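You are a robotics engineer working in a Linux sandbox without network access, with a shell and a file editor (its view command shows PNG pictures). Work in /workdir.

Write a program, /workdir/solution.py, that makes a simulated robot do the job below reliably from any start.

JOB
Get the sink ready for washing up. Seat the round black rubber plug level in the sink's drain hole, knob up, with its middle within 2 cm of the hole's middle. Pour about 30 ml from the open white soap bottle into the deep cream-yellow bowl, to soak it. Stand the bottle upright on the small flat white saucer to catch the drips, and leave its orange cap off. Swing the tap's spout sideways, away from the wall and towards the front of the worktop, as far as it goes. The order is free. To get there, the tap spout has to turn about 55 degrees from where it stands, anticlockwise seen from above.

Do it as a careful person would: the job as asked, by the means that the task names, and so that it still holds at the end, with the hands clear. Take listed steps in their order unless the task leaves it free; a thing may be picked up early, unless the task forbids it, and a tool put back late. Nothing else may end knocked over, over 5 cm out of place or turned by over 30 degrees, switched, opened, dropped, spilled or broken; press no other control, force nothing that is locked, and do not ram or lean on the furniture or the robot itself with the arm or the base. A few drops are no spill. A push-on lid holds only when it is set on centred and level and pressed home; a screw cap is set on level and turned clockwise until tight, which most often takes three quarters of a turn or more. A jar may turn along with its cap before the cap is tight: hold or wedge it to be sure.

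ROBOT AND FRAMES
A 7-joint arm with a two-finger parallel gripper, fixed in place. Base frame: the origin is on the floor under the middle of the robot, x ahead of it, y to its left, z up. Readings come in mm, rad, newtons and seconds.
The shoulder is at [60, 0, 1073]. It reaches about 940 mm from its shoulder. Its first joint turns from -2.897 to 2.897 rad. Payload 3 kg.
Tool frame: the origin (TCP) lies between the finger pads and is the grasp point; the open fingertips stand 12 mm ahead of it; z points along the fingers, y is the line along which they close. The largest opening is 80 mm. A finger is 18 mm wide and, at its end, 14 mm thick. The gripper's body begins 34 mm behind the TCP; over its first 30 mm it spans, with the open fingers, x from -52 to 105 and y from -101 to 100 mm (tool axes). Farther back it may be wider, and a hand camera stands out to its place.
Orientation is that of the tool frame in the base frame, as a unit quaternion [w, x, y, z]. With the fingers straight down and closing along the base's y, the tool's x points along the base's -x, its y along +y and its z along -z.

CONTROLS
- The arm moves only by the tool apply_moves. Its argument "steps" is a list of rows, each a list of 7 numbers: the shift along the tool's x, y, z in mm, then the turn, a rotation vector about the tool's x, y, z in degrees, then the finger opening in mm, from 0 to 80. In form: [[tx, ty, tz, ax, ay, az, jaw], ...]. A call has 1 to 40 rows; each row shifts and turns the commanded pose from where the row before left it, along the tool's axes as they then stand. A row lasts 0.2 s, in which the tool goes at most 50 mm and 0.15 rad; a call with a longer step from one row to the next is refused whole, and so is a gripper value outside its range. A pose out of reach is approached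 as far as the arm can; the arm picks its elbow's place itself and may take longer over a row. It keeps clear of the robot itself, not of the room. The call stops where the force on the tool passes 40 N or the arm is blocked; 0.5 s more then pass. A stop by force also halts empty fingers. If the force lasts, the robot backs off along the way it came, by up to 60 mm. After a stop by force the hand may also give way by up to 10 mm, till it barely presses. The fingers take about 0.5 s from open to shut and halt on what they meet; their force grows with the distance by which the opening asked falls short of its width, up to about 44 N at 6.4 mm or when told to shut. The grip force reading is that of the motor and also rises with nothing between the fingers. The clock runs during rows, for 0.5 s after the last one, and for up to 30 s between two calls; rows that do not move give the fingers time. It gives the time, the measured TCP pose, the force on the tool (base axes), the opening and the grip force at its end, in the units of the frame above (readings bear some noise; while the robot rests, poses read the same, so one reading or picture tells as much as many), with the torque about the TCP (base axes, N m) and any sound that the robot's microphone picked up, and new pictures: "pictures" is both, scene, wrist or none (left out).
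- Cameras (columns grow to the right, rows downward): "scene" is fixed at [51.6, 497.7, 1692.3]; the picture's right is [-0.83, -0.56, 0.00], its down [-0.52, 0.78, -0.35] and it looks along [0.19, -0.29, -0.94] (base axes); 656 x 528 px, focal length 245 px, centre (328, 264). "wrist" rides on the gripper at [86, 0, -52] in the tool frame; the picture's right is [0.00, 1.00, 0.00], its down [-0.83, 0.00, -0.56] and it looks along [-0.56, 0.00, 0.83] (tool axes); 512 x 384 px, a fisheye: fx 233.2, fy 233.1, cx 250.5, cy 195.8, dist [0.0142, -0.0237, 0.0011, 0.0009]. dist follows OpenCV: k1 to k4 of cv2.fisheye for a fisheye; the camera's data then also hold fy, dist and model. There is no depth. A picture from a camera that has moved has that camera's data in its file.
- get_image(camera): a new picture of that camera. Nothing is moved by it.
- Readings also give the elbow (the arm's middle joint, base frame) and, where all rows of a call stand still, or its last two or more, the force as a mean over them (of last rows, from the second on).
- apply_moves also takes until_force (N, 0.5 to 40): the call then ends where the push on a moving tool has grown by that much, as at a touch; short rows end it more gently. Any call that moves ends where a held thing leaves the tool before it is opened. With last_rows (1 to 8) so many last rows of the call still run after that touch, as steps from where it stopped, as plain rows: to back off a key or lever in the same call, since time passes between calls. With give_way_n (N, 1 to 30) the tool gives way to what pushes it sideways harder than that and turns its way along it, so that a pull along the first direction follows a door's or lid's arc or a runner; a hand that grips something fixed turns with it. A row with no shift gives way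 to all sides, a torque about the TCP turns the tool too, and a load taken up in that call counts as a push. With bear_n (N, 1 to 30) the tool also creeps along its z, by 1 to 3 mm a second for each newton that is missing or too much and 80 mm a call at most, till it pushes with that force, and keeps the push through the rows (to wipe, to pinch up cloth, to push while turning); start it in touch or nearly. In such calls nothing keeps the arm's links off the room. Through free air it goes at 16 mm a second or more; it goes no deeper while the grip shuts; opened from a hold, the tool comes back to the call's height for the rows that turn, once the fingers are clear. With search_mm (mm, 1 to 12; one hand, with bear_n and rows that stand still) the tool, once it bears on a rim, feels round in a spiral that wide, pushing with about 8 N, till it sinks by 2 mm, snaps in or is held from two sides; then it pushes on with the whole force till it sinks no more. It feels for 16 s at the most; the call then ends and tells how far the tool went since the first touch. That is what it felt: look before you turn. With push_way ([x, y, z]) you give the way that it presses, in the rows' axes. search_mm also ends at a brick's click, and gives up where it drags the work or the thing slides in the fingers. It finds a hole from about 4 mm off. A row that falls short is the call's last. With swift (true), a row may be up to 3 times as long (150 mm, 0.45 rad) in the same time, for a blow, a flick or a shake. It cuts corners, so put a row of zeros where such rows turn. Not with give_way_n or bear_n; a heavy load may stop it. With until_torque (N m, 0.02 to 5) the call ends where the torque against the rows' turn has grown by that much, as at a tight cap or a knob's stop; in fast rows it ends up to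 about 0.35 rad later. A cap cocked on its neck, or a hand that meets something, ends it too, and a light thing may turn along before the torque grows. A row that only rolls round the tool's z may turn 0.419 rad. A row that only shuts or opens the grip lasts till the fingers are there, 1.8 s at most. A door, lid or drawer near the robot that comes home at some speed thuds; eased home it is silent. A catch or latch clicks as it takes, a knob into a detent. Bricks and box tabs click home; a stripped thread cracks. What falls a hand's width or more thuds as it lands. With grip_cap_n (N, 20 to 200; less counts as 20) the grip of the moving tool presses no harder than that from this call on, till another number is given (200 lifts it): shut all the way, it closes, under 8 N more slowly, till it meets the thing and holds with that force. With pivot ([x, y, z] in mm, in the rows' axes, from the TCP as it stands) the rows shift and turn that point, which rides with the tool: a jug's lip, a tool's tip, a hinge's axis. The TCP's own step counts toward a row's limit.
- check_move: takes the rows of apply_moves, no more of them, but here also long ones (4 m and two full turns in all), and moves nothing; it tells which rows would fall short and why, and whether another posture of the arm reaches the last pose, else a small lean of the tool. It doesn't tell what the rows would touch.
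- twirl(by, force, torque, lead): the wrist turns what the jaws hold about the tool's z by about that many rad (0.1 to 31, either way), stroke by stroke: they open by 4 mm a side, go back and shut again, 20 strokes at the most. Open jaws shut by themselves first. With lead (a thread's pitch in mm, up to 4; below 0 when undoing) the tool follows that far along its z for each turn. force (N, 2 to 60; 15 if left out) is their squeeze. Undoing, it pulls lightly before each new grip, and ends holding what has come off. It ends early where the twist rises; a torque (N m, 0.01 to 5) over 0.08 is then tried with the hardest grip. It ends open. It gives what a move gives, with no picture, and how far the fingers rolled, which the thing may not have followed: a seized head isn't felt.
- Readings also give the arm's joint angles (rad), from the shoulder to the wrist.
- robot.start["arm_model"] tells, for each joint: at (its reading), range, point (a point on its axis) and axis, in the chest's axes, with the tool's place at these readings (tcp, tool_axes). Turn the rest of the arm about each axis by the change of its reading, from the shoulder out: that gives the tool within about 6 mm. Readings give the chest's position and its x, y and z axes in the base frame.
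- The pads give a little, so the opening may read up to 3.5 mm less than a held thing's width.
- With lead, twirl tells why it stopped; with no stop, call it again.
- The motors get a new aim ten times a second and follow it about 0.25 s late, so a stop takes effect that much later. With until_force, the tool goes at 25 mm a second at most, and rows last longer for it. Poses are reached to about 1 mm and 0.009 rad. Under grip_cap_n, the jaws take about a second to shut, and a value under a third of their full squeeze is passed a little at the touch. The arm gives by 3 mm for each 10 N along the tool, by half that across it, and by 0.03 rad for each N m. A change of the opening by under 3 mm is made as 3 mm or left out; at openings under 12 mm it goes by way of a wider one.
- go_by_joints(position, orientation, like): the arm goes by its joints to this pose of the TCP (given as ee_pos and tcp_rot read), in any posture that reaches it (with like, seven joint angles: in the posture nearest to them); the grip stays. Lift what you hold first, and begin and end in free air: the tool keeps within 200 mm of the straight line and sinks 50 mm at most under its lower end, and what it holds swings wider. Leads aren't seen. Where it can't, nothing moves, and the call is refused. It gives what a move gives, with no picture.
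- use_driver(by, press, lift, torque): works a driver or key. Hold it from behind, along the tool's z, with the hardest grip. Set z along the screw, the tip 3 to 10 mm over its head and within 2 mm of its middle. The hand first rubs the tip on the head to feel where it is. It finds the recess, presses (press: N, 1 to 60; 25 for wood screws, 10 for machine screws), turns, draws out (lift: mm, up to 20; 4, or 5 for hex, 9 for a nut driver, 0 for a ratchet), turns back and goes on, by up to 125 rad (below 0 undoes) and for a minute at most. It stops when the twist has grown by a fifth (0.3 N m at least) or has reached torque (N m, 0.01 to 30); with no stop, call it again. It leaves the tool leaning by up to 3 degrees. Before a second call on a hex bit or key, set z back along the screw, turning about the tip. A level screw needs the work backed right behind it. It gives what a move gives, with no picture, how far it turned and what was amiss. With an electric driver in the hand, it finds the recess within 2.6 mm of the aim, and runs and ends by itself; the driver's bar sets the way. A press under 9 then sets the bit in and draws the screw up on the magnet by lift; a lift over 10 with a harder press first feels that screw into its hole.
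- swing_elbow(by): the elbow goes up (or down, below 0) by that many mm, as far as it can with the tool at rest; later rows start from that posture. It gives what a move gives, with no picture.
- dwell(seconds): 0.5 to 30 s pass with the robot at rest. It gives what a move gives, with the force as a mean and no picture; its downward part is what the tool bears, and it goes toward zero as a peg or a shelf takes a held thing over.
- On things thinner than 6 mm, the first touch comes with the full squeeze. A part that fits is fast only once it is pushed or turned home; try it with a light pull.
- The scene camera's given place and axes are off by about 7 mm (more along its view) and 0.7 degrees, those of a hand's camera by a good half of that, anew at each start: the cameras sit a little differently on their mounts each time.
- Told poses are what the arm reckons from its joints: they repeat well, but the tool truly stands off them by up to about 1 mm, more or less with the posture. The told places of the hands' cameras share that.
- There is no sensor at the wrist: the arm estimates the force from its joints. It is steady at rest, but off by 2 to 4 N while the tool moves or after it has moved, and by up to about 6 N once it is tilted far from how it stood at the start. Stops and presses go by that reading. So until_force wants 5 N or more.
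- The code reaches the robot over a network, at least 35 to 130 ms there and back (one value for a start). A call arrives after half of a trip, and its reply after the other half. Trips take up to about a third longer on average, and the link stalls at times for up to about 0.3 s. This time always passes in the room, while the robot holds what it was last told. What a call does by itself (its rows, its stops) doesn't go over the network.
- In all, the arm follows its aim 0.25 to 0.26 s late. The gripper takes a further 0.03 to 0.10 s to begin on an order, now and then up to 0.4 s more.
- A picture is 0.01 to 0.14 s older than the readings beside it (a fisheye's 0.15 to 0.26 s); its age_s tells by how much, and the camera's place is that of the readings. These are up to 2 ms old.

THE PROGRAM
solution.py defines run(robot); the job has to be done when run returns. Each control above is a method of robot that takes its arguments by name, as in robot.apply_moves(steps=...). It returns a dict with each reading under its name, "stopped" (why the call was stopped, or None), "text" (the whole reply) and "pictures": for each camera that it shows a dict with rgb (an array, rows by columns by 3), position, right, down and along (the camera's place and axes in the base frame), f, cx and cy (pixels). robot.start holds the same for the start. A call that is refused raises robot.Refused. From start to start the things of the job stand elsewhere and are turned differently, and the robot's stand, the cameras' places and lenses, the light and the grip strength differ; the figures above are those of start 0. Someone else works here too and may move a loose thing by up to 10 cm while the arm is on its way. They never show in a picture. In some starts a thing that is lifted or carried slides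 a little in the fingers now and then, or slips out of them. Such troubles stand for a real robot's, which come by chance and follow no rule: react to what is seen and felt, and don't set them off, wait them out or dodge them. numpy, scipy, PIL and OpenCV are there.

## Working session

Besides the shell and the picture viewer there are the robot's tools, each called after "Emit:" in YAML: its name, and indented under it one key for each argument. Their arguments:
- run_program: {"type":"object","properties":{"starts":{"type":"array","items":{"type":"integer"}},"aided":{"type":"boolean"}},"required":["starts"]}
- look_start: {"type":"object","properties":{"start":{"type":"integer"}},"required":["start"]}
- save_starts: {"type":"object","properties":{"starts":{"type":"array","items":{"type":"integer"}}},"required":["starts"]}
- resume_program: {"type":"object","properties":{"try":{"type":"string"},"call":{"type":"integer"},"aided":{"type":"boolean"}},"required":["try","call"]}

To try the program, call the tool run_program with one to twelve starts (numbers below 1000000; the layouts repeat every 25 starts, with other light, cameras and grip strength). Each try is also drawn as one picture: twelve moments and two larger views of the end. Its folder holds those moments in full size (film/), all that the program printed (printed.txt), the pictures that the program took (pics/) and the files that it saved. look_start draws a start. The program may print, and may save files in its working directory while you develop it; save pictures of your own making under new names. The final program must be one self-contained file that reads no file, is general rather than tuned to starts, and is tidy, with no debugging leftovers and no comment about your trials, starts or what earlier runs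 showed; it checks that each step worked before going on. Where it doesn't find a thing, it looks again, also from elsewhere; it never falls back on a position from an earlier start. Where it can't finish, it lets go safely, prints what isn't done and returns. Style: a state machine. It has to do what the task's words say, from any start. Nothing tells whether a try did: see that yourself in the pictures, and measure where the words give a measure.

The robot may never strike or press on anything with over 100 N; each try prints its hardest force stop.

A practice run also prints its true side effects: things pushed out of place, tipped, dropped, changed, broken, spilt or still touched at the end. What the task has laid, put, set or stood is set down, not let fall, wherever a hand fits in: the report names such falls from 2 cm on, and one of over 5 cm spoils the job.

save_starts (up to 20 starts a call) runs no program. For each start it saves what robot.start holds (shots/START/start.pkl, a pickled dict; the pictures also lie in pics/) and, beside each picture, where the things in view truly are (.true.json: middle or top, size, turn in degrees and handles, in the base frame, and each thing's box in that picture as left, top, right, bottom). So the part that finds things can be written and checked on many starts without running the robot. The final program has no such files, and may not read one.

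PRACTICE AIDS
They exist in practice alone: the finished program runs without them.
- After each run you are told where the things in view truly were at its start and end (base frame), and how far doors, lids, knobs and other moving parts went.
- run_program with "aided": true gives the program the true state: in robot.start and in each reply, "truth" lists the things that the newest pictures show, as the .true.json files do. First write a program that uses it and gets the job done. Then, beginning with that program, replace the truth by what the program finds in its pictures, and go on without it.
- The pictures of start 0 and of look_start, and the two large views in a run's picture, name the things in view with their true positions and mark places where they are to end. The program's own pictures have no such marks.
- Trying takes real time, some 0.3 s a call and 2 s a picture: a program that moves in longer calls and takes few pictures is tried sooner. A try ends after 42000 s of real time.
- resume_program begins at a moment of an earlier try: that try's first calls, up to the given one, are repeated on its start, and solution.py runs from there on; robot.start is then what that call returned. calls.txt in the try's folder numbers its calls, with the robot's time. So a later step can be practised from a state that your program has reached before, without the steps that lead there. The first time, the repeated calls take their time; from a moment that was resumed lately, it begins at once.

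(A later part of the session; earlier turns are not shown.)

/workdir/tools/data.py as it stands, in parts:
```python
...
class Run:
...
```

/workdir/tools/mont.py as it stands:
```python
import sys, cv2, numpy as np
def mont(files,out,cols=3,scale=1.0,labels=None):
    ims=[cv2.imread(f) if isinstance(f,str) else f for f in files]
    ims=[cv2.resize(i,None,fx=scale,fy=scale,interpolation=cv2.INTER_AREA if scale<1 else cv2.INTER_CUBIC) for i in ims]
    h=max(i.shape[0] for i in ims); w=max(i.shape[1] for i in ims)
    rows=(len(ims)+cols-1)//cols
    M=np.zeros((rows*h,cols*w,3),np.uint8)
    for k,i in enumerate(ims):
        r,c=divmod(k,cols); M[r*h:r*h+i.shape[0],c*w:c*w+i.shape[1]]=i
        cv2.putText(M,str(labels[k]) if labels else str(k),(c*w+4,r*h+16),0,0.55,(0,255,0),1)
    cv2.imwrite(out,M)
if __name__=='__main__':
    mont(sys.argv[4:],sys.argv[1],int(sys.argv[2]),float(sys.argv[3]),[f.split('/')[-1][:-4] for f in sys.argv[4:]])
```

Emit:
run_program:
  starts: [0,3,5,7,9,10,14,18]
  aided: true

```text
start 0: the program ran to its end; ended at 201 s after 166 calls; force stops 0; side effects: none; picture: runs/014_start0/film.png
truly, at the start (base frame, mm): sink plug middle [419.0, 446.0, 915.0], turned -13.0 degrees; kitchen sink bowl top [223.0, 608.0, 749.0], turned -135.0 degrees; dish soap bottle middle [551.0, 311.0, 996.0], turned 132.0 degrees; yellow cereal bowl middle [442.0, 234.0, 932.0], turned -136.0 degrees; saucer middle [722.0, 33.0, 912.0], turned -152.0 degrees; tap spout middle [395.0, 608.0, 1085.0], turned to 20.0 degrees (shut -10.0, open 75.0)
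truly, at the end (base frame, mm): sink plug middle [419.0, 446.0, 915.0], turned -13.0 degrees; kitchen sink bowl top [223.0, 608.0, 749.0], turned -135.0 degrees; dish soap bottle middle [722.0, 33.0, 1002.0], turned 90.0 degrees; yellow cereal bowl middle [442.0, 234.0, 932.0], turned -136.0 degrees; saucer middle [722.0, 33.0, 912.0], turned -152.0 degrees; tap spout middle [395.0, 608.0, 1085.0], turned to 20.0 degrees (shut -10.0, open 75.0); lid middle [679.0, 354.0, 910.0], turned -135.0 degrees; kitchen tap lever middle [465.0, 537.0, 1000.0], turned to -0.0 degrees (shut 0.0, open 28.0)
truly, parts that move: tap spout turns from -10 (shut) to 75 (open) degrees: 20 at the start, 20 to 20 on the way, 20 at the end; kitchen tap lever turns from 0 (shut) to 28 (open) degrees: -0 at the start, -0 to -0 on the way, -0 at the end; dishwasher program dial turns from 0 (shut) to 240 (open) degrees: 0 at the start, 0 to 0 on the way, 0 at the end; kettle lid turns from 0 (shut) to 80 (open) degrees: -0 at the start, -0 to -0 on the way, -0 at the end; kettle switch turns from 0 (shut) to 14 (open) degrees: 0 at the start, 0 to 0 on the way, 0 at the end
goal 42
  return _methods._mean(a, axis=axis, dtype=dtype,
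  ret = ret.dtype.type(ret / rcount)
bottle touch [ -53.9 -759.2  909.2]
bottle end [ -53.7 -759.4  908. ] 0

start 3: the program ran to its end; ended at 252 s after 229 calls; force stops 0; side effects: none; picture: runs/014_start3/film.png
truly, at the start (base frame, mm): sink plug middle [559.0, -175.0, 915.0], turned -135.0 degrees; kitchen sink bowl top [638.0, 122.0, 749.0], turned -180.0 degrees; dish soap bottle middle [693.0, -360.0, 996.0], turned -51.0 degrees; yellow cereal bowl middle [550.0, -370.0, 932.0], turned 180.0 degrees; saucer middle [516.0, -793.0, 912.0], turned -122.0 degrees; tap spout middle [759.0, 1.0, 1085.0], turned to 20.0 degrees (shut -10.0, open 75.0)
truly, at the end (base frame, mm): sink plug middle [559.0, -175.0, 915.0], turned -135.0 degrees; kitchen sink bowl top [638.0, 122.0, 749.0], turned -180.0 degrees; dish soap bottle middle [515.0, -794.0, 1002.0], turned -75.0 degrees; yellow cereal bowl middle [550.0, -370.0, 932.0], turned 180.0 degrees; saucer middle [516.0, -793.0, 912.0], turned -122.0 degrees; tap spout middle [759.0, 1.0, 1085.0], turned to 20.0 degrees (shut -10.0, open 75.0); lid middle [780.0, -380.0, 910.0], turned -180.0 degrees; kitchen tap lever middle [758.0, -100.0, 1000.0], turned to -0.0 degrees (shut 0.0, open 28.0)
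truly, parts that move: tap spout turns from -10 (shut) to 75 (open) degrees: 20 at the start, 20 to 20 on the way, 20 at the end; kitchen tap lever turns from 0 (shut) to 28 (open) degrees: -0 at the start, -0 to -0 on the way, -0 at the end; dishwasher program dial turns from 0 (shut) to 240 (open) degrees: 0 at the start, 0 to 0 on the way, 0 at the end; kettle lid turns from 0 (shut) to 80 (open) degrees: -0 at the start, -0 to -0 on the way, -0 at the end; kettle switch turns from 0 (shut) to 14 (open) degrees: 0 at the start, 0 to 0 on the way, 0 at the end; hob power key slides from 0 (shut) to 2 (open) mm: -0 at the start, -0 to -0 on the way, -0 at the end; hob minus key slides from 0 (shut) to 2 (open) mm: -0 at the start, -0 to -0 on the way, -0 at the end; hob plus key slides from 0 (shut) to 2 (open) mm: -0 at the start, -0 to -0 on the way, -0 at the end
goal 40
  return _methods._mean(a, axis=axis, dtype=dtype,
  ret = ret.dtype.type(ret / rcount)
bottle touch [-122.5 -915.1  908.3]
bottle end [-123. -916.  908.] 0

start 5: the program ran to its end; ended at 60 s after 44 calls; force stops 0; side effects: none; picture: runs/014_start5/film.png
truly, at the start (base frame, mm): sink plug middle [242.0, 533.0, 915.0], turned 33.0 degrees; kitchen sink bowl top [82.0, 750.0, 749.0], turned -135.0 degrees; dish soap bottle middle [483.0, 538.0, 996.0], turned 41.0 degrees; yellow cereal bowl middle [397.0, 368.0, 932.0], turned 123.0 degrees; saucer middle [610.0, 103.0, 912.0], turned -162.0 degrees; tap spout middle [253.0, 749.0, 1085.0], turned to 20.0 degrees (shut -10.0, open 75.0)
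truly, at the end (base frame, mm): sink plug middle [242.0, 533.0, 915.0], turned 33.0 degrees; kitchen sink bowl top [82.0, 750.0, 749.0], turned -135.0 degrees; dish soap bottle middle [482.0, 538.0, 996.0], turned 44.0 degrees; yellow cereal bowl middle [397.0, 368.0, 932.0], turned 123.0 degrees; saucer middle [610.0, 103.0, 912.0], turned -162.0 degrees; tap spout middle [253.0, 749.0, 1085.0], turned to 20.0 degrees (shut -10.0, open 75.0); lid middle [537.0, 495.0, 910.0], turned -135.0 degrees; kitchen tap lever middle [324.0, 678.0, 1000.0], turned to -0.0 degrees (shut 0.0, open 28.0); kettle plug middle [824.0, 471.0, 918.0], turned -12.0 degrees; kettle lid middle [846.0, 326.0, 1126.0], turned to -0.0 degrees (shut 0.0, open 80.0)
truly, parts that move: tap spout turns from -10 (shut) to 75 (open) degrees: 20 at the start, 20 to 20 on the way, 20 at the end; kitchen tap lever turns from 0 (shut) to 28 (open) degrees: -0 at the start, -0 to -0 on the way, -0 at the end; dishwasher program dial turns from 0 (shut) to 240 (open) degrees: 0 at the start, 0 to 0 on the way, 0 at the end; kettle lid turns from 0 (shut) to 80 (open) degrees: -0 at the start, -0 to -0 on the way, -0 at the end; kettle switch turns from 0 (shut) to 14 (open) degrees: 0 at the start, 0 to 0 on the way, 0 at the end
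^^^^
  File "solution.py", line 843, in job
    arm.go(list(lead_in(arm.tool@inv(G),routes[k,0])[1:]),30,6,G); look('pour 0'); last=0
    ~~~~~~^^^^^^^^^^^^^^^^^^^^^^^^^^^^^^^^^^^^^^^^^^^^^^^^^^^^^^^
  File "solution.py", line 713, in go
    raise Setback(stopped or 'the arm fell short')
<run_path>.Setback: stopped in row 4: the held thing left the tool; the commanded pose is now the measured one

start 7: the program ran to its end; ended at 4 s after 3 calls; force stops 0; side effects: none; picture: runs/014_start7/film.png
truly, at the start (base frame, mm): sink plug middle [318.0, -496.0, 915.0], turned 149.0 degrees; kitchen sink bowl top [608.0, -436.0, 749.0], turned 135.0 degrees; dish soap bottle middle [400.0, -806.0, 996.0], turned 116.0 degrees; yellow cereal bowl middle [205.0, -745.0, 932.0], turned -125.0 degrees; saucer middle [61.0, -919.0, 912.0], turned 15.0 degrees; tap spout middle [608.0, -607.0, 1085.0], turned to 20.0 degrees (shut -10.0, open 75.0); sink wall cupboard flap middle [596.0, -477.0, 1719.0], turned to 0.0 degrees (shut 0.0, open 88.0)
truly, at the end (base frame, mm): sink plug middle [318.0, -496.0, 915.0], turned 149.0 degrees; kitchen sink bowl top [608.0, -436.0, 749.0], turned 135.0 degrees; dish soap bottle middle [400.0, -806.0, 996.0], turned 116.0 degrees; yellow cereal bowl middle [205.0, -745.0, 932.0], turned -125.0 degrees; saucer middle [61.0, -919.0, 912.0], turned 15.0 degrees; tap spout middle [608.0, -607.0, 1085.0], turned to 20.0 degrees (shut -10.0, open 75.0); kitchen tap lever middle [537.0, -678.0, 1000.0], turned to -0.0 degrees (shut 0.0, open 28.0)
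truly, parts that move: tap spout turns from -10 (shut) to 75 (open) degrees: 20 at the start, 20 to 20 on the way, 20 at the end; sink wall cupboard flap turns from 0 (shut) to 88 (open) degrees: 0 at the start, 0 to 0 on the way, 0 at the end; kitchen tap lever turns from 0 (shut) to 28 (open) degrees: -0 at the start, -0 to -0 on the way, -0 at the end
ent call last):
  File "solution.py", line 788, in run
    try: job(spy)
         ~~~^^^^^
  File "solution.py", line 800, in job
    for k,v in enumerate(SURVEY): arm.reach(v); look('survey%d'%k,'both' if k==1 else 'wrist')
                                  ~~~~~~~~~^^^
  File "solution.py", line 751, in reach
    raise Setback('a view is out of reach')
<run_path>.Setback: a view is out of reach

start 9: the program ran to its end; ended at 177 s after 142 calls; force stops 0; side effects: none; picture: runs/014_start9/film.png
truly, at the start (base frame, mm): sink plug middle [495.0, -288.0, 915.0], turned 162.0 degrees; kitchen sink bowl top [638.0, 72.0, 749.0], turned -180.0 degrees; dish soap bottle middle [564.0, -175.0, 996.0], turned 46.0 degrees; yellow cereal bowl middle [641.0, -423.0, 932.0], turned -176.0 degrees; saucer middle [483.0, -781.0, 912.0], turned -63.0 degrees; tap spout middle [759.0, -49.0, 1085.0], turned to 20.0 degrees (shut -10.0, open 75.0)
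truly, at the end (base frame, mm): sink plug middle [495.0, -288.0, 915.0], turned 162.0 degrees; kitchen sink bowl top [638.0, 72.0, 749.0], turned -180.0 degrees; dish soap bottle middle [484.0, -781.0, 1002.0], turned -59.0 degrees; yellow cereal bowl middle [641.0, -423.0, 932.0], turned -176.0 degrees; saucer middle [483.0, -781.0, 912.0], turned -63.0 degrees; tap spout middle [759.0, -49.0, 1085.0], turned to 20.0 degrees (shut -10.0, open 75.0); lid middle [780.0, -430.0, 910.0], turned -180.0 degrees; kitchen tap lever middle [758.0, -150.0, 1000.0], turned to -0.0 degrees (shut 0.0, open 28.0); kettle lid middle [878.0, -768.0, 1126.0], turned to -0.0 degrees (shut 0.0, open 80.0); kettle plug middle [966.0, -650.0, 918.0], turned -57.0 degrees; electric kettle middle [859.0, -793.0, 1021.0], turned -128.0 degrees
truly, parts that move: tap spout turns from -10 (shut) to 75 (open) degrees: 20 at the start, 20 to 20 on the way, 20 at the end; kitchen tap lever turns from 0 (shut) to 28 (open) degrees: -0 at the start, -0 to -0 on the way, -0 at the end; dishwasher program dial turns from 0 (shut) to 240 (open) degrees: 0 at the start, 0 to 0 on the way, 0 at the end; kettle lid turns from 0 (shut) to 80 (open) degrees: -0 at the start, -0 to -0 on the way, -0 at the end; kettle switch turns from 0 (shut) to 14 (open) degrees: 0 at the start, 0 to 0 on the way, 0 at the end; hob power key slides from 0 (shut) to 2 (open) mm: -0 at the start, -0 to -0 on the way, -0 at the end
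goal 37
  return _methods._mean(a, axis=axis, dtype=dtype,
  ret = ret.dtype.type(ret / rcount)
bottle touch [-155.  -853.7  908.2]
bottle end [-154. -853.  908.] 0

start 10: the program ran to its end; ended at 291 s after 241 calls; force stops 0; side effects: none; picture: runs/014_start10/film.png
truly, at the start (base frame, mm): sink plug middle [283.0, 414.0, 915.0], turned 125.0 degrees; kitchen sink bowl top [153.0, 679.0, 749.0], turned -135.0 degrees; dish soap bottle middle [542.0, 508.0, 996.0], turned 103.0 degrees; yellow cereal bowl middle [458.0, 317.0, 932.0], turned -62.0 degrees; saucer middle [591.0, 52.0, 912.0], turned -26.0 degrees; tap spout middle [324.0, 678.0, 1085.0], turned to 20.0 degrees (shut -10.0, open 75.0)
truly, at the end (base frame, mm): sink plug middle [283.0, 414.0, 915.0], turned 125.0 degrees; kitchen sink bowl top [153.0, 679.0, 749.0], turned -135.0 degrees; dish soap bottle middle [590.0, 53.0, 1002.0], turned 91.0 degrees; yellow cereal bowl middle [458.0, 317.0, 932.0], turned -62.0 degrees; saucer middle [591.0, 52.0, 912.0], turned -26.0 degrees; tap spout middle [324.0, 678.0, 1085.0], turned to 20.0 degrees (shut -10.0, open 75.0); lid middle [608.0, 424.0, 910.0], turned -135.0 degrees; kitchen tap lever middle [395.0, 607.0, 1000.0], turned to -0.0 degrees (shut 0.0, open 28.0)
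truly, parts that move: tap spout turns from -10 (shut) to 75 (open) degrees: 20 at the start, 20 to 20 on the way, 20 at the end; kitchen tap lever turns from 0 (shut) to 28 (open) degrees: -0 at the start, -0 to -0 on the way, -0 at the end; dishwasher program dial turns from 0 (shut) to 240 (open) degrees: 0 at the start, 0 to 0 on the way, 0 at the end; kettle lid turns from 0 (shut) to 80 (open) degrees: -0 at the start, -0 to -0 on the way, -0 at the end; kettle switch turns from 0 (shut) to 14 (open) degrees: 0 at the start, 0 to 0 on the way, 0 at the end
goal 42
  return _methods._mean(a, axis=axis, dtype=dtype,
  ret = ret.dtype.type(ret / rcount)
bottle touch [-133.6 -753.1  922.2]
bottle end [-133.6 -751.7  908. ] 0

start 14: the program ran to its end; ended at 215 s after 185 calls; force stops 0; side effects: none; picture: runs/014_start14/film.png
truly, at the start (base frame, mm): sink plug middle [409.0, 221.0, 915.0], turned 52.0 degrees; kitchen sink bowl top [294.0, 537.0, 749.0], turned -135.0 degrees; dish soap bottle middle [634.0, 278.0, 996.0], turned 106.0 degrees; yellow cereal bowl middle [536.0, 132.0, 932.0], turned -128.0 degrees; saucer middle [763.0, -70.0, 912.0], turned -80.0 degrees; tap spout middle [465.0, 537.0, 1085.0], turned to 20.0 degrees (shut -10.0, open 75.0); kitchen tap lever middle [536.0, 466.0, 1000.0], turned to -0.0 degrees (shut 0.0, open 28.0); sink wall cupboard flap middle [335.0, 526.0, 1719.0], turned to 0.0 degrees (shut 0.0, open 88.0)
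truly, at the end (base frame, mm): sink plug middle [409.0, 221.0, 915.0], turned 52.0 degrees; kitchen sink bowl top [294.0, 537.0, 749.0], turned -135.0 degrees; dish soap bottle middle [763.0, -70.0, 1002.0], turned 61.0 degrees; yellow cereal bowl middle [536.0, 132.0, 932.0], turned -128.0 degrees; saucer middle [763.0, -70.0, 912.0], turned -80.0 degrees; tap spout middle [465.0, 537.0, 1085.0], turned to 20.0 degrees (shut -10.0, open 75.0); lid middle [750.0, 283.0, 910.0], turned -135.0 degrees; kitchen tap lever middle [536.0, 466.0, 1000.0], turned to -0.0 degrees (shut 0.0, open 28.0)
truly, parts that move: tap spout turns from -10 (shut) to 75 (open) degrees: 20 at the start, 20 to 20 on the way, 20 at the end; kitchen tap lever turns from 0 (shut) to 28 (open) degrees: -0 at the start, -0 to -0 on the way, -0 at the end; sink wall cupboard flap turns from 0 (shut) to 88 (open) degrees: 0 at the start, 0 to 0 on the way, 0 at the end; dishwasher program dial turns from 0 (shut) to 240 (open) degrees: 0 at the start, 0 to 0 on the way, 0 at the end; kettle lid turns from 0 (shut) to 80 (open) degrees: -0 at the start, -0 to -0 on the way, -0 at the end; kettle switch turns from 0 (shut) to 14 (open) degrees: 0 at the start, 0 to 0 on the way, 0 at the end
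goal 44
  return _methods._mean(a, axis=axis, dtype=dtype,
  ret = ret.dtype.type(ret / rcount)
bottle touch [ -97.3 -761.5  908. ]
bottle end [ -97.6 -760.8  908. ] 0

start 18: the program ran to its end; ended at 248 s after 205 calls; force stops 0; side effects: none; picture: runs/014_start18/film.png
truly, at the start (base frame, mm): sink plug middle [340.0, 387.0, 915.0], turned 99.0 degrees; kitchen sink bowl top [223.0, 608.0, 749.0], turned -135.0 degrees; dish soap bottle middle [641.0, 258.0, 996.0], turned 28.0 degrees; yellow cereal bowl middle [463.0, 214.0, 932.0], turned -60.0 degrees; saucer middle [796.0, -85.0, 912.0], turned 62.0 degrees; tap spout middle [395.0, 608.0, 1085.0], turned to 20.0 degrees (shut -10.0, open 75.0)
truly, at the end (base frame, mm): sink plug middle [340.0, 387.0, 915.0], turned 99.0 degrees; kitchen sink bowl top [223.0, 608.0, 749.0], turned -135.0 degrees; dish soap bottle middle [795.0, -85.0, 1002.0], turned -15.0 degrees; yellow cereal bowl middle [463.0, 214.0, 932.0], turned -60.0 degrees; saucer middle [796.0, -85.0, 912.0], turned 62.0 degrees; tap spout middle [395.0, 608.0, 1085.0], turned to 20.0 degrees (shut -10.0, open 75.0); lid middle [679.0, 354.0, 910.0], turned -135.0 degrees; kitchen tap lever middle [465.0, 537.0, 1000.0], turned to -0.0 degrees (shut 0.0, open 28.0)
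truly, parts that move: tap spout turns from -10 (shut) to 75 (open) degrees: 20 at the start, 20 to 20 on the way, 20 at the end; kitchen tap lever turns from 0 (shut) to 28 (open) degrees: -0 at the start, -0 to -0 on the way, -0 at the end; dishwasher program dial turns from 0 (shut) to 240 (open) degrees: 0 at the start, 0 to 0 on the way, 0 at the end; kettle lid turns from 0 (shut) to 80 (open) degrees: -0 at the start, -0 to -0 on the way, -0 at the end; kettle switch turns from 0 (shut) to 14 (open) degrees: 0 at the start, 0 to 0 on the way, 0 at the end; hob minus key slides from 0 (shut) to 2 (open) mm: -0 at the start, -0 to -0 on the way, -0 at the end; hob plus key slides from 0 (shut) to 2 (open) mm: -0 at the start, -0 to -0 on the way, -0 at the end; hob power key slides from 0 (shut) to 2 (open) mm: -0 at the start, -0 to -0 on the way, -0 at the end
goal 39
  return _methods._mean(a, axis=axis, dtype=dtype,
  ret = ret.dtype.type(ret / rcount)
bottle touch [ -85.2 -895.3  922.2]
bottle end [ -85.6 -894.5  908. ] 0
```

```bash
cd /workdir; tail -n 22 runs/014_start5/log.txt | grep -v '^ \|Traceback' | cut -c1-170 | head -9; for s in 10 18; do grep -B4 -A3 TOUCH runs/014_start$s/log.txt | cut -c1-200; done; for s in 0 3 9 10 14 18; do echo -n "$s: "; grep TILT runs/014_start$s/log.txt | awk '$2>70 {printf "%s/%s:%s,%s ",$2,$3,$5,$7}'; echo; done
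```

```text
33 bottle near1 apply1 t 49.3 p [ 103.2 -547.2 1048. ] z [ 24.2  90.7 -34.6] F [1.6 0.1 1.9] w 80.0 0.1 q [  3.  27.  27. 102.  62.  74.  58.] 
34 bottle near1 apply3 t 50.6 p [ 120.4 -483.3 1023.6] z [ 24.1  90.7 -34.5] F [-0.4  1.   3. ] w 80.0 0.1 q [  8.  29.  29. 103.  65.  66.  57.] 
35 bottle near2 apply1 t 51.4 p [ 120.1 -483.4 1023.6] z [ 24.2  90.7 -34.6] F [-0.3  1.3  3.3] w 80.0 0.0 q [  8.  29.  29. 103.  65.  66.  57.] 
36 bottle near2 apply4 t 52.9 p [ 133.6 -432.8 1005.1] z [ 24.3  90.9 -33.8] F [-0.4 -1.1  2.1] w 80.0 0.0 q [ 12.  32.  31. 102.  67.  61.  56.] 
37 bottle near3 apply1 t 53.7 p [ 133.5 -433.  1005.3] z [ 24.3  90.9 -33.8] F [-0.3 -0.8  1.9] w 80.0 0.0 q [ 12.  32.  31. 102.  67.  61.  56.] 
38 bottle near3 apply2 t 55.5 p [ 133.6 -433.  1005.5] z [ 24.4  90.9 -33.9] F [-0.1 -0.2  2.1] w 57.3 30.1 q [ 12.  32.  31. 102.  67.  61.  56.] 
39 bottle closed apply1 t 56.4 p [ 133.6 -433.  1005.5] z [ 24.4  90.9 -33.9] F [-0.1 -0.2  2. ] w 57.3 30.3 q [ 12.  32.  31. 102.  67.  61.  56.] 
40 bottle closed apply2 t 57.5 p [ 133.6 -432.8 1018.8] z [ 24.4  90.9 -33.9] F [ 1.5  0.5 -2.8] w 57.3 29.8 q [ 12.  31.  31. 102.  67.  61.  57.] 
41 bottle lifted apply1 t 58.3 p [ 133.6 -432.7 1019. ] z [ 24.4  90.9 -33.9] F [ 1.6  0.4 -2.9] w 57.3 30.1 q [ 12.  31.  31. 102.  67.  61.  57.] 
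202 bottle above apply3 t 240.4 p [-133.1 -752.5 1025.1] z [ 47.3  81.2 -34.1] F [-2.   2.3  7.1] w 56.6 41.6 q [-16.  20.   3. 110.  56.  97.  43.] 
203 bottle key1 apply1 t 241.2 p [-132.9 -752.4 1025.1] z [ 47.3  81.2 -34.2] F [-1.7  2.4  6.1] w 56.6 41.3 q [-16.  20.   3. 110.  56.  97.  43.] 
204 bottle key1 apply13 t 242.4 p [-133.3 -752.7 1025.1] z [ 47.3  81.2 -34.1] F [-1.   1.   1.4] w 56.6 41.1 q [-16.  20.   3. 110.  56.  97.  43.] STOP stopped in row 3: the force on the tool change
205 bottle down apply1 t 243.3 p [-133.6 -753.3 1025.2] z [ 47.3  81.2 -34.1] F [-0.3  0.1  0.8] w 56.6 41.4 q [-16.  20.   3. 110.  56.  97.  43.] 
TOUCH True [-133.6 -753.1  922.2] {'name': 'dish soap bottle', 'centre': [591.0, 52.0, 1002.0], 'size': [60.0, 60.0, 188.0], 'yaw': 91.0, 'tilt': 1, 'foot_top_z': [908.0, 1097.0]}
206 bottle down apply2 t 244.5 p [-133.6 -753.4 1025.2] z [ 47.3  81.2 -34.1] F [-0.9 -0.2  0.6] w 80.0 0.1 q [-16.  20.   3. 110.  56.  97.  43.] 
207 bottle down apply3 t 245.8 p [-160.1 -797.6 1043.8] z [ 47.3  81.2 -34.1] F [ 1.1  1.3 -0.9] w 80.0 0.0 q [-19.  23.   1. 103.  53. 103.  44.] 
208 bottle left1 apply1 t 246.6 p [-159.9 -797.5 1043.8] z [ 47.3  81.2 -34.1] F [ 1.1  1.1 -0.8] w 80.0 0.0 q [-19.  23.   1. 103.  53. 103.  44.] 
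169 bottle above apply3 t 198.6 p [ -85.  -895.3 1025.2] z [ 90.8  24.3 -34.1] F [-0.1  2.   5.6] w 57.0 24.3 q [ -9.  36. -13.  88.  85.  75.  59.] 
170 bottle key1 apply1 t 199.4 p [ -84.9 -895.3 1025.2] z [ 90.8  24.4 -34.1] F [0.1 2.3 5. ] w 57.0 24.4 q [ -9.  36. -13.  88.  85.  75.  59.] 
171 bottle key1 apply13 t 200.8 p [ -85.1 -895.3 1025.2] z [ 90.7  24.4 -34.4] F [-0.8  1.9  1.4] w 57.0 23.9 q [-10.  36. -13.  88.  85.  75.  59.] STOP stopped in row 4: the force on the tool change
172 bottle down apply1 t 201.6 p [ -85.  -895.2 1025.2] z [ 90.7  24.3 -34.4] F [-1.   2.   0.9] w 57.0 24.0 q [ -9.  36. -13.  88.  85.  75.  59.] 
TOUCH True [ -85.2 -895.3  922.2] {'name': 'dish soap bottle', 'centre': [795.0, -85.0, 1002.0], 'size': [60.0, 60.0, 188.0], 'yaw': -15.0, 'tilt': 0, 'foot_top_z': [908.0, 1096.0]}
173 bottle down apply2 t 202.8 p [ -85.  -895.2 1025.2] z [ 90.7  24.3 -34.4] F [-1.1  1.9  0.7] w 79.8 0.1 q [ -9.  36. -13.  88.  85.  75.  59.] 
174 bottle down apply3 t 204.0 p [-135.5 -908.1 1043.6] z [ 90.8  24.4 -34.1] F [ 0.3  1.1 -0.7] w 79.8 0.1 q [-13.  33. -15.  90.  82.  80.  59.] 
175 bottle left1 apply1 t 204.8 p [-135.3 -908.1 1043.5] z [ 90.7  24.3 -34.4] F [ 0.3  1.1 -0.7] w 79.8 0.0 q [-13.  33. -15.  90.  82.  80.  59.] 
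0: 74/74:0.0,0 76/76:0.0,0 78/78:0.0,2 80/80:0.0,2372 80.5/81:0.0,4721 81.0/81:0.0,4650 81.5/82:6.3,6629 81.5/82:6.3,6631 82.0/82:10.2,7218 82.0/82:10.2,7188 82.5/83:22.7,8095 82.5/83:22.7,8063 83.0/83:28.0,7624 83.0/83:28.0,7544 83.5/84:34.0,9746 83.5/84:35.7,10285 84.0/84:37.1,10273 84.0/84:37.1,10273 84.5/85:41.1,10993 84.5/85:41.1,10982 85.0/85:43.2,12151 81.0/81:43.0,6790 75.0/75:42.4,3882 
3: 74/74:4.0,0 74.5/74:3.5,0 74.5/74:3.5,0 75.0/75:4.2,0 75.0/75:4.2,0 75.5/76:3.5,0 75.5/76:4.1,0 76.0/76:4.1,0 76.0/76:4.0,0 76.5/76:4.0,0 76.5/76:4.2,0 77.0/77:4.4,510 77.0/77:3.9,501 77.5/78:4.0,762 77.5/78:4.5,757 78.0/78:4.1,793 78.0/78:4.1,792 78.5/79:4.0,1040 78.5/79:4.0,1026 79.0/79:4.7,1245 79.0/79:4.6,1218 79.5/79:4.0,1319 79.5/79:4.7,1287 80.0/80:4.6,1422 80.0/80:4.5,1424 80.5/81:4.5,1582 80.5/80:4.1,1618 81.0/81:4.5,1745 81.0/81:4.5,1760 81.5/81:4.2,2041 81.5/81:4.3,2360 82.0/82:7.4,3085 82.0/82:7.4,3097 82.5/83:10.7,4494 82.5/83:10.6,4470 83.0/83:11.6,4346 83.0/83:11.6,4259 83.5/83:15.7,5013 83.5/83:15.7,5146 84.0/84:19.9,5138 84.0/84:19.9,5228 84.5/84:32.8,4539 84.5/84:32.8,4419 85.0/85:35.6,5961 85.0/85:35.6,5946 85.5/86:39.2,5802 85.5/86:39.2,5796 86.0/86:40.1,5072 82.0/82:39.7,3027 76.0/76:39.5,1677 
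9: 74/73:0.0,0 76/76:0.0,0 78/77:0.0,0 80/80:0.0,0 82/82:0.0,0 84/83:0.0,363 86/86:23.6,3832 86/86:23.6,3824 86.5/86:25.6,4969 86.5/86:25.3,5008 87.0/87:35.0,4980 87.0/87:35.0,5007 87.5/87:37.4,4980 83.5/83:34.1,722 77.5/77:36.1,177 
10: 74/74:5.3,0 74.5/75:5.8,0 74.5/75:5.8,0 75.0/75:5.6,0 75.0/75:5.7,0 75.5/75:5.7,0 75.5/75:5.7,0 76.0/76:5.7,0 76.0/76:5.7,0 76.5/77:5.7,0 76.5/77:5.7,0 77.0/77:5.6,0 77.0/77:5.6,0 77.5/78:5.6,0 77.5/78:5.7,0 78.0/78:6.3,0 78.0/78:6.3,0 78.5/78:5.7,0 78.5/78:5.7,0 79.0/79:5.7,0 79.0/79:5.7,0 79.5/79:6.0,0 79.5/79:6.0,0 80.0/79:6.1,0 80.0/79:6.1,0 80.5/80:6.1,0 80.5/80:6.1,0 81.0/81:6.4,22 81.0/81:6.4,11 81.5/81:5.8,121 81.5/81:5.8,142 82.0/82:6.2,345 82.0/82:6.2,345 82.5/82:6.4,801 82.5/82:6.4,764 83.0/83:9.0,1154 83.0/83:8.9,1132 83.5/83:9.1,1457 83.5/83:9.1,1461 84.0/84:17.3,1654 84.0/84:17.3,1650 84.5/84:17.5,1868 84.5/84:17.5,1858 85.0/84:24.1,2738 85.0/84:24.2,2684 85.5/85:29.0,4065 85.5/85:28.9,4063 86.0/85:31.9,5093 86.0/85:31.9,5091 86.5/86:38.4,5737 86.5/86:42.7,2135 82.5/82:39.4,4563 76.5/76:37.5,4543 
14: 74/74:0.0,0 76/76:0.0,0 78/78:0.0,844 80/80:0.0,4314 80.5/81:0.0,5978 81.0/81:0.0,7553 81.5/82:7.8,9259 81.5/82:9.2,9275 82.0/83:18.7,11676 82.0/83:18.7,11658 82.5/83:22.5,12396 82.5/83:22.5,12332 83.0/83:23.6,13460 83.0/83:23.5,13541 83.5/84:26.6,14291 83.5/84:26.6,14279 84.0/84:29.1,14357 84.0/84:29.1,14329 84.5/85:30.2,14921 84.5/85:30.2,14872 85.0/86:38.9,15924 85.0/86:38.9,15961 85.5/85:40.0,14882 85.5/85:40.0,14913 86.0/86:41.2,14959 86.0/86:41.8,14881 86.5/87:43.6,15012 86.5/87:43.6,14927 87.0/87:44.1,15162 83.0/83:41.1,6644 77.0/77:40.6,73 
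18: 74/74:5.0,0 74.5/75:5.2,0 74.5/75:4.4,0 75.0/75:5.2,0 75.0/75:5.2,0 75.5/76:4.2,0 75.5/76:4.2,0 76.0/76:3.3,0 76.0/76:3.3,0 76.5/77:3.8,0 76.5/77:3.8,0 77.0/78:3.2,0 77.0/78:3.2,0 77.5/78:4.2,0 77.5/78:3.4,0 78.0/78:3.3,0 78.0/78:3.5,0 78.5/79:3.1,0 78.5/79:3.1,0 79.0/79:3.2,0 79.0/79:3.4,0 79.5/79:2.9,0 81.5/82:2.1,0 83.5/83:2.2,0 85.5/85:1.6,1613 86.0/86:11.4,2549 86.0/86:11.3,2514 86.5/86:13.6,2495 86.5/86:13.6,2485 87.0/87:25.6,2942 87.0/87:25.7,2908 87.5/87:25.5,2878 87.5/87:25.6,2876 88.0/88:34.3,4561 88.0/88:34.2,4537 88.5/88:37.4,5128 88.5/88:37.4,5131 89.0/89:40.4,5168 85.0/85:41.6,2995 79.0/79:42.1,2918 
```

```bash
cd /workdir && python - <<'EOF'
exec(open('/workdir/tools/data.py').read())
ims=[];lab=[]
for s in (0,3,9,10,14,18):
    R=Run(f'014_start{s}')
    for tag in ('levelA 35','levelB 35'):
        p=[p for p in R.pics if p['tag']==tag][0]; im=cv2.imread(p['file'])[130:330,150:350]; ims.append((255*(im/255.)**.6).astype('u1')); lab.append(f'{s} {tag}')
    p=[p for p in R.pics if p['tag']=='pool0'][0]; ims.append(cv2.imread(p['file'])[96:296,150:350]); lab.append('pool')
mont(ims,'view/a.png',6,1.5,lab)
EOF
```

```text
(no output)
```

View /workdir/view/a.png

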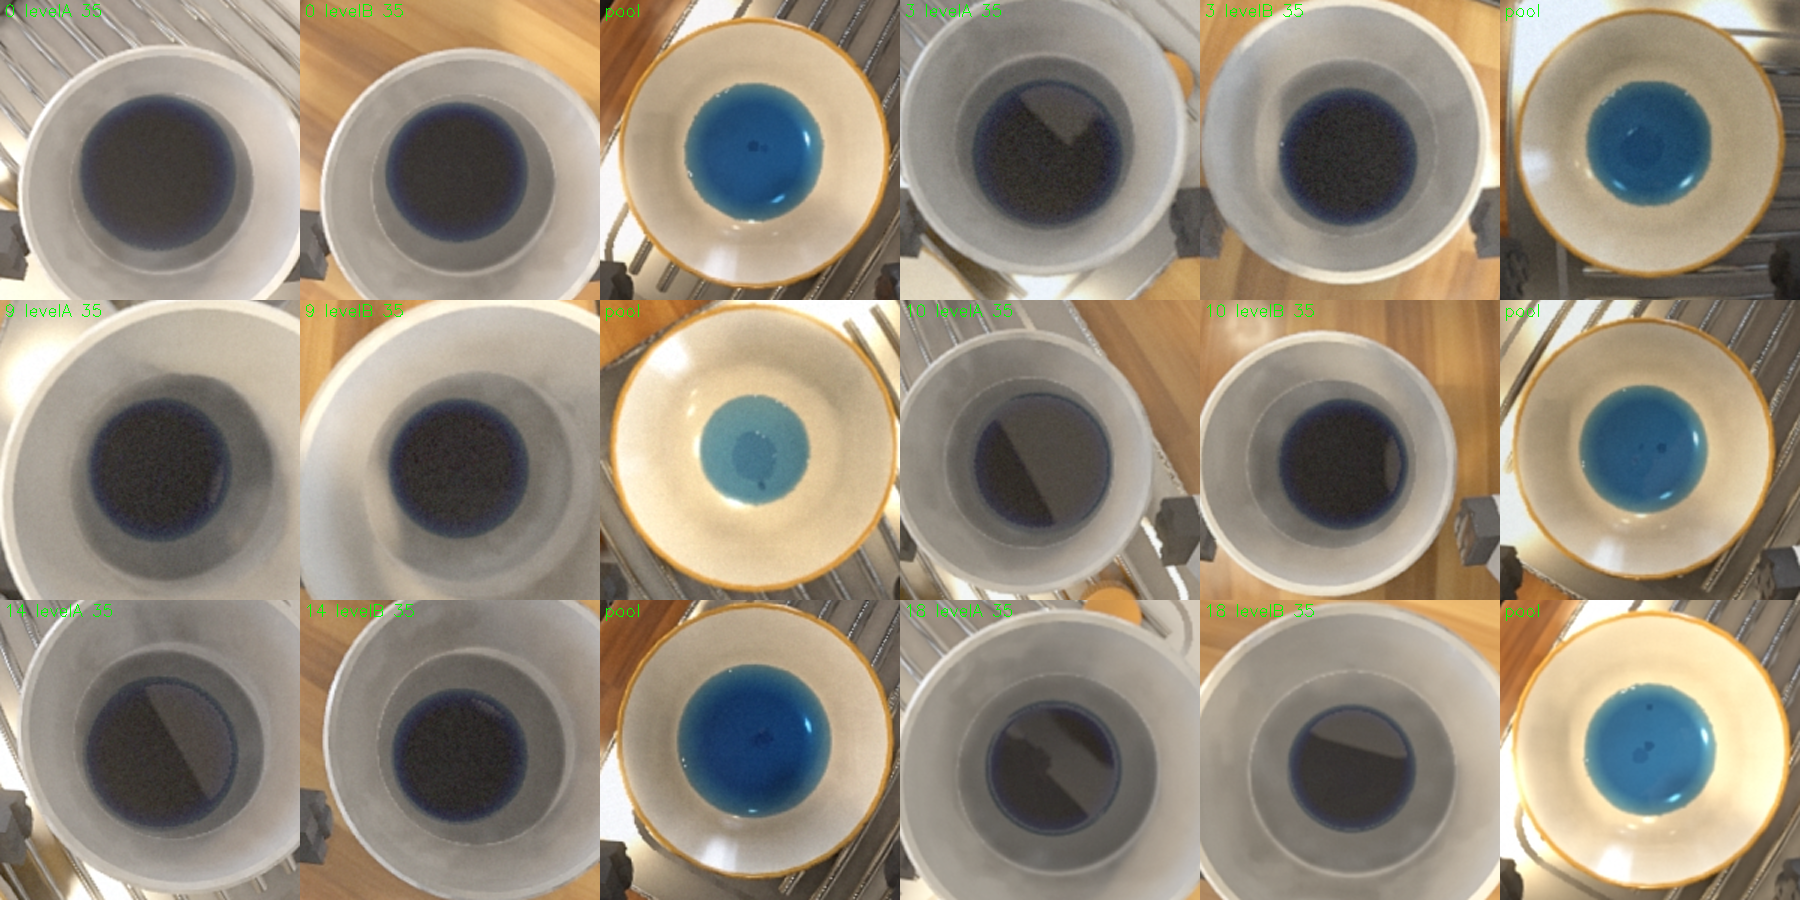

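```bash
cd /workdir; wc -l src/* exp/* tools/*
```

```text
    36 src/a_head.py
    91 src/b_geom.py
   297 src/c_plan.py
   250 src/d_see.py
    85 src/e_arm.py
   103 exp/d1.py
   122 exp/d2.py
   111 exp/d3.py
    25 exp/e1.py
    34 exp/e2.py
    38 exp/e3.py
    52 exp/e4.py
    19 exp/e5.py
    21 exp/e6.py
    10 exp/e7.py
    21 exp/e8.py
    73 exp/kin.py
    52 exp/lib0.py
    55 exp/lib1.py
     2 tools/build.sh
    53 tools/common.py
    48 tools/data.py
    16 tools/feas.py
    13 tools/mont.py
     9 tools/pp.py
    14 tools/show.py
     9 tools/summ.py
    12 tools/summ2.py
    16 tools/t_arcs.py
    10 tools/t_find.py
    11 tools/t_held.py
    20 tools/t_plan.py
    37 tools/t_plan2.py
    16 tools/t_plate.py
    30 tools/t_pool.py
     5 tools/t_sink.py
     9 tools/v1.py
    11 tools/v2.py
     6 tools/v3.py
    13 tools/v4.py
  1855 total
```

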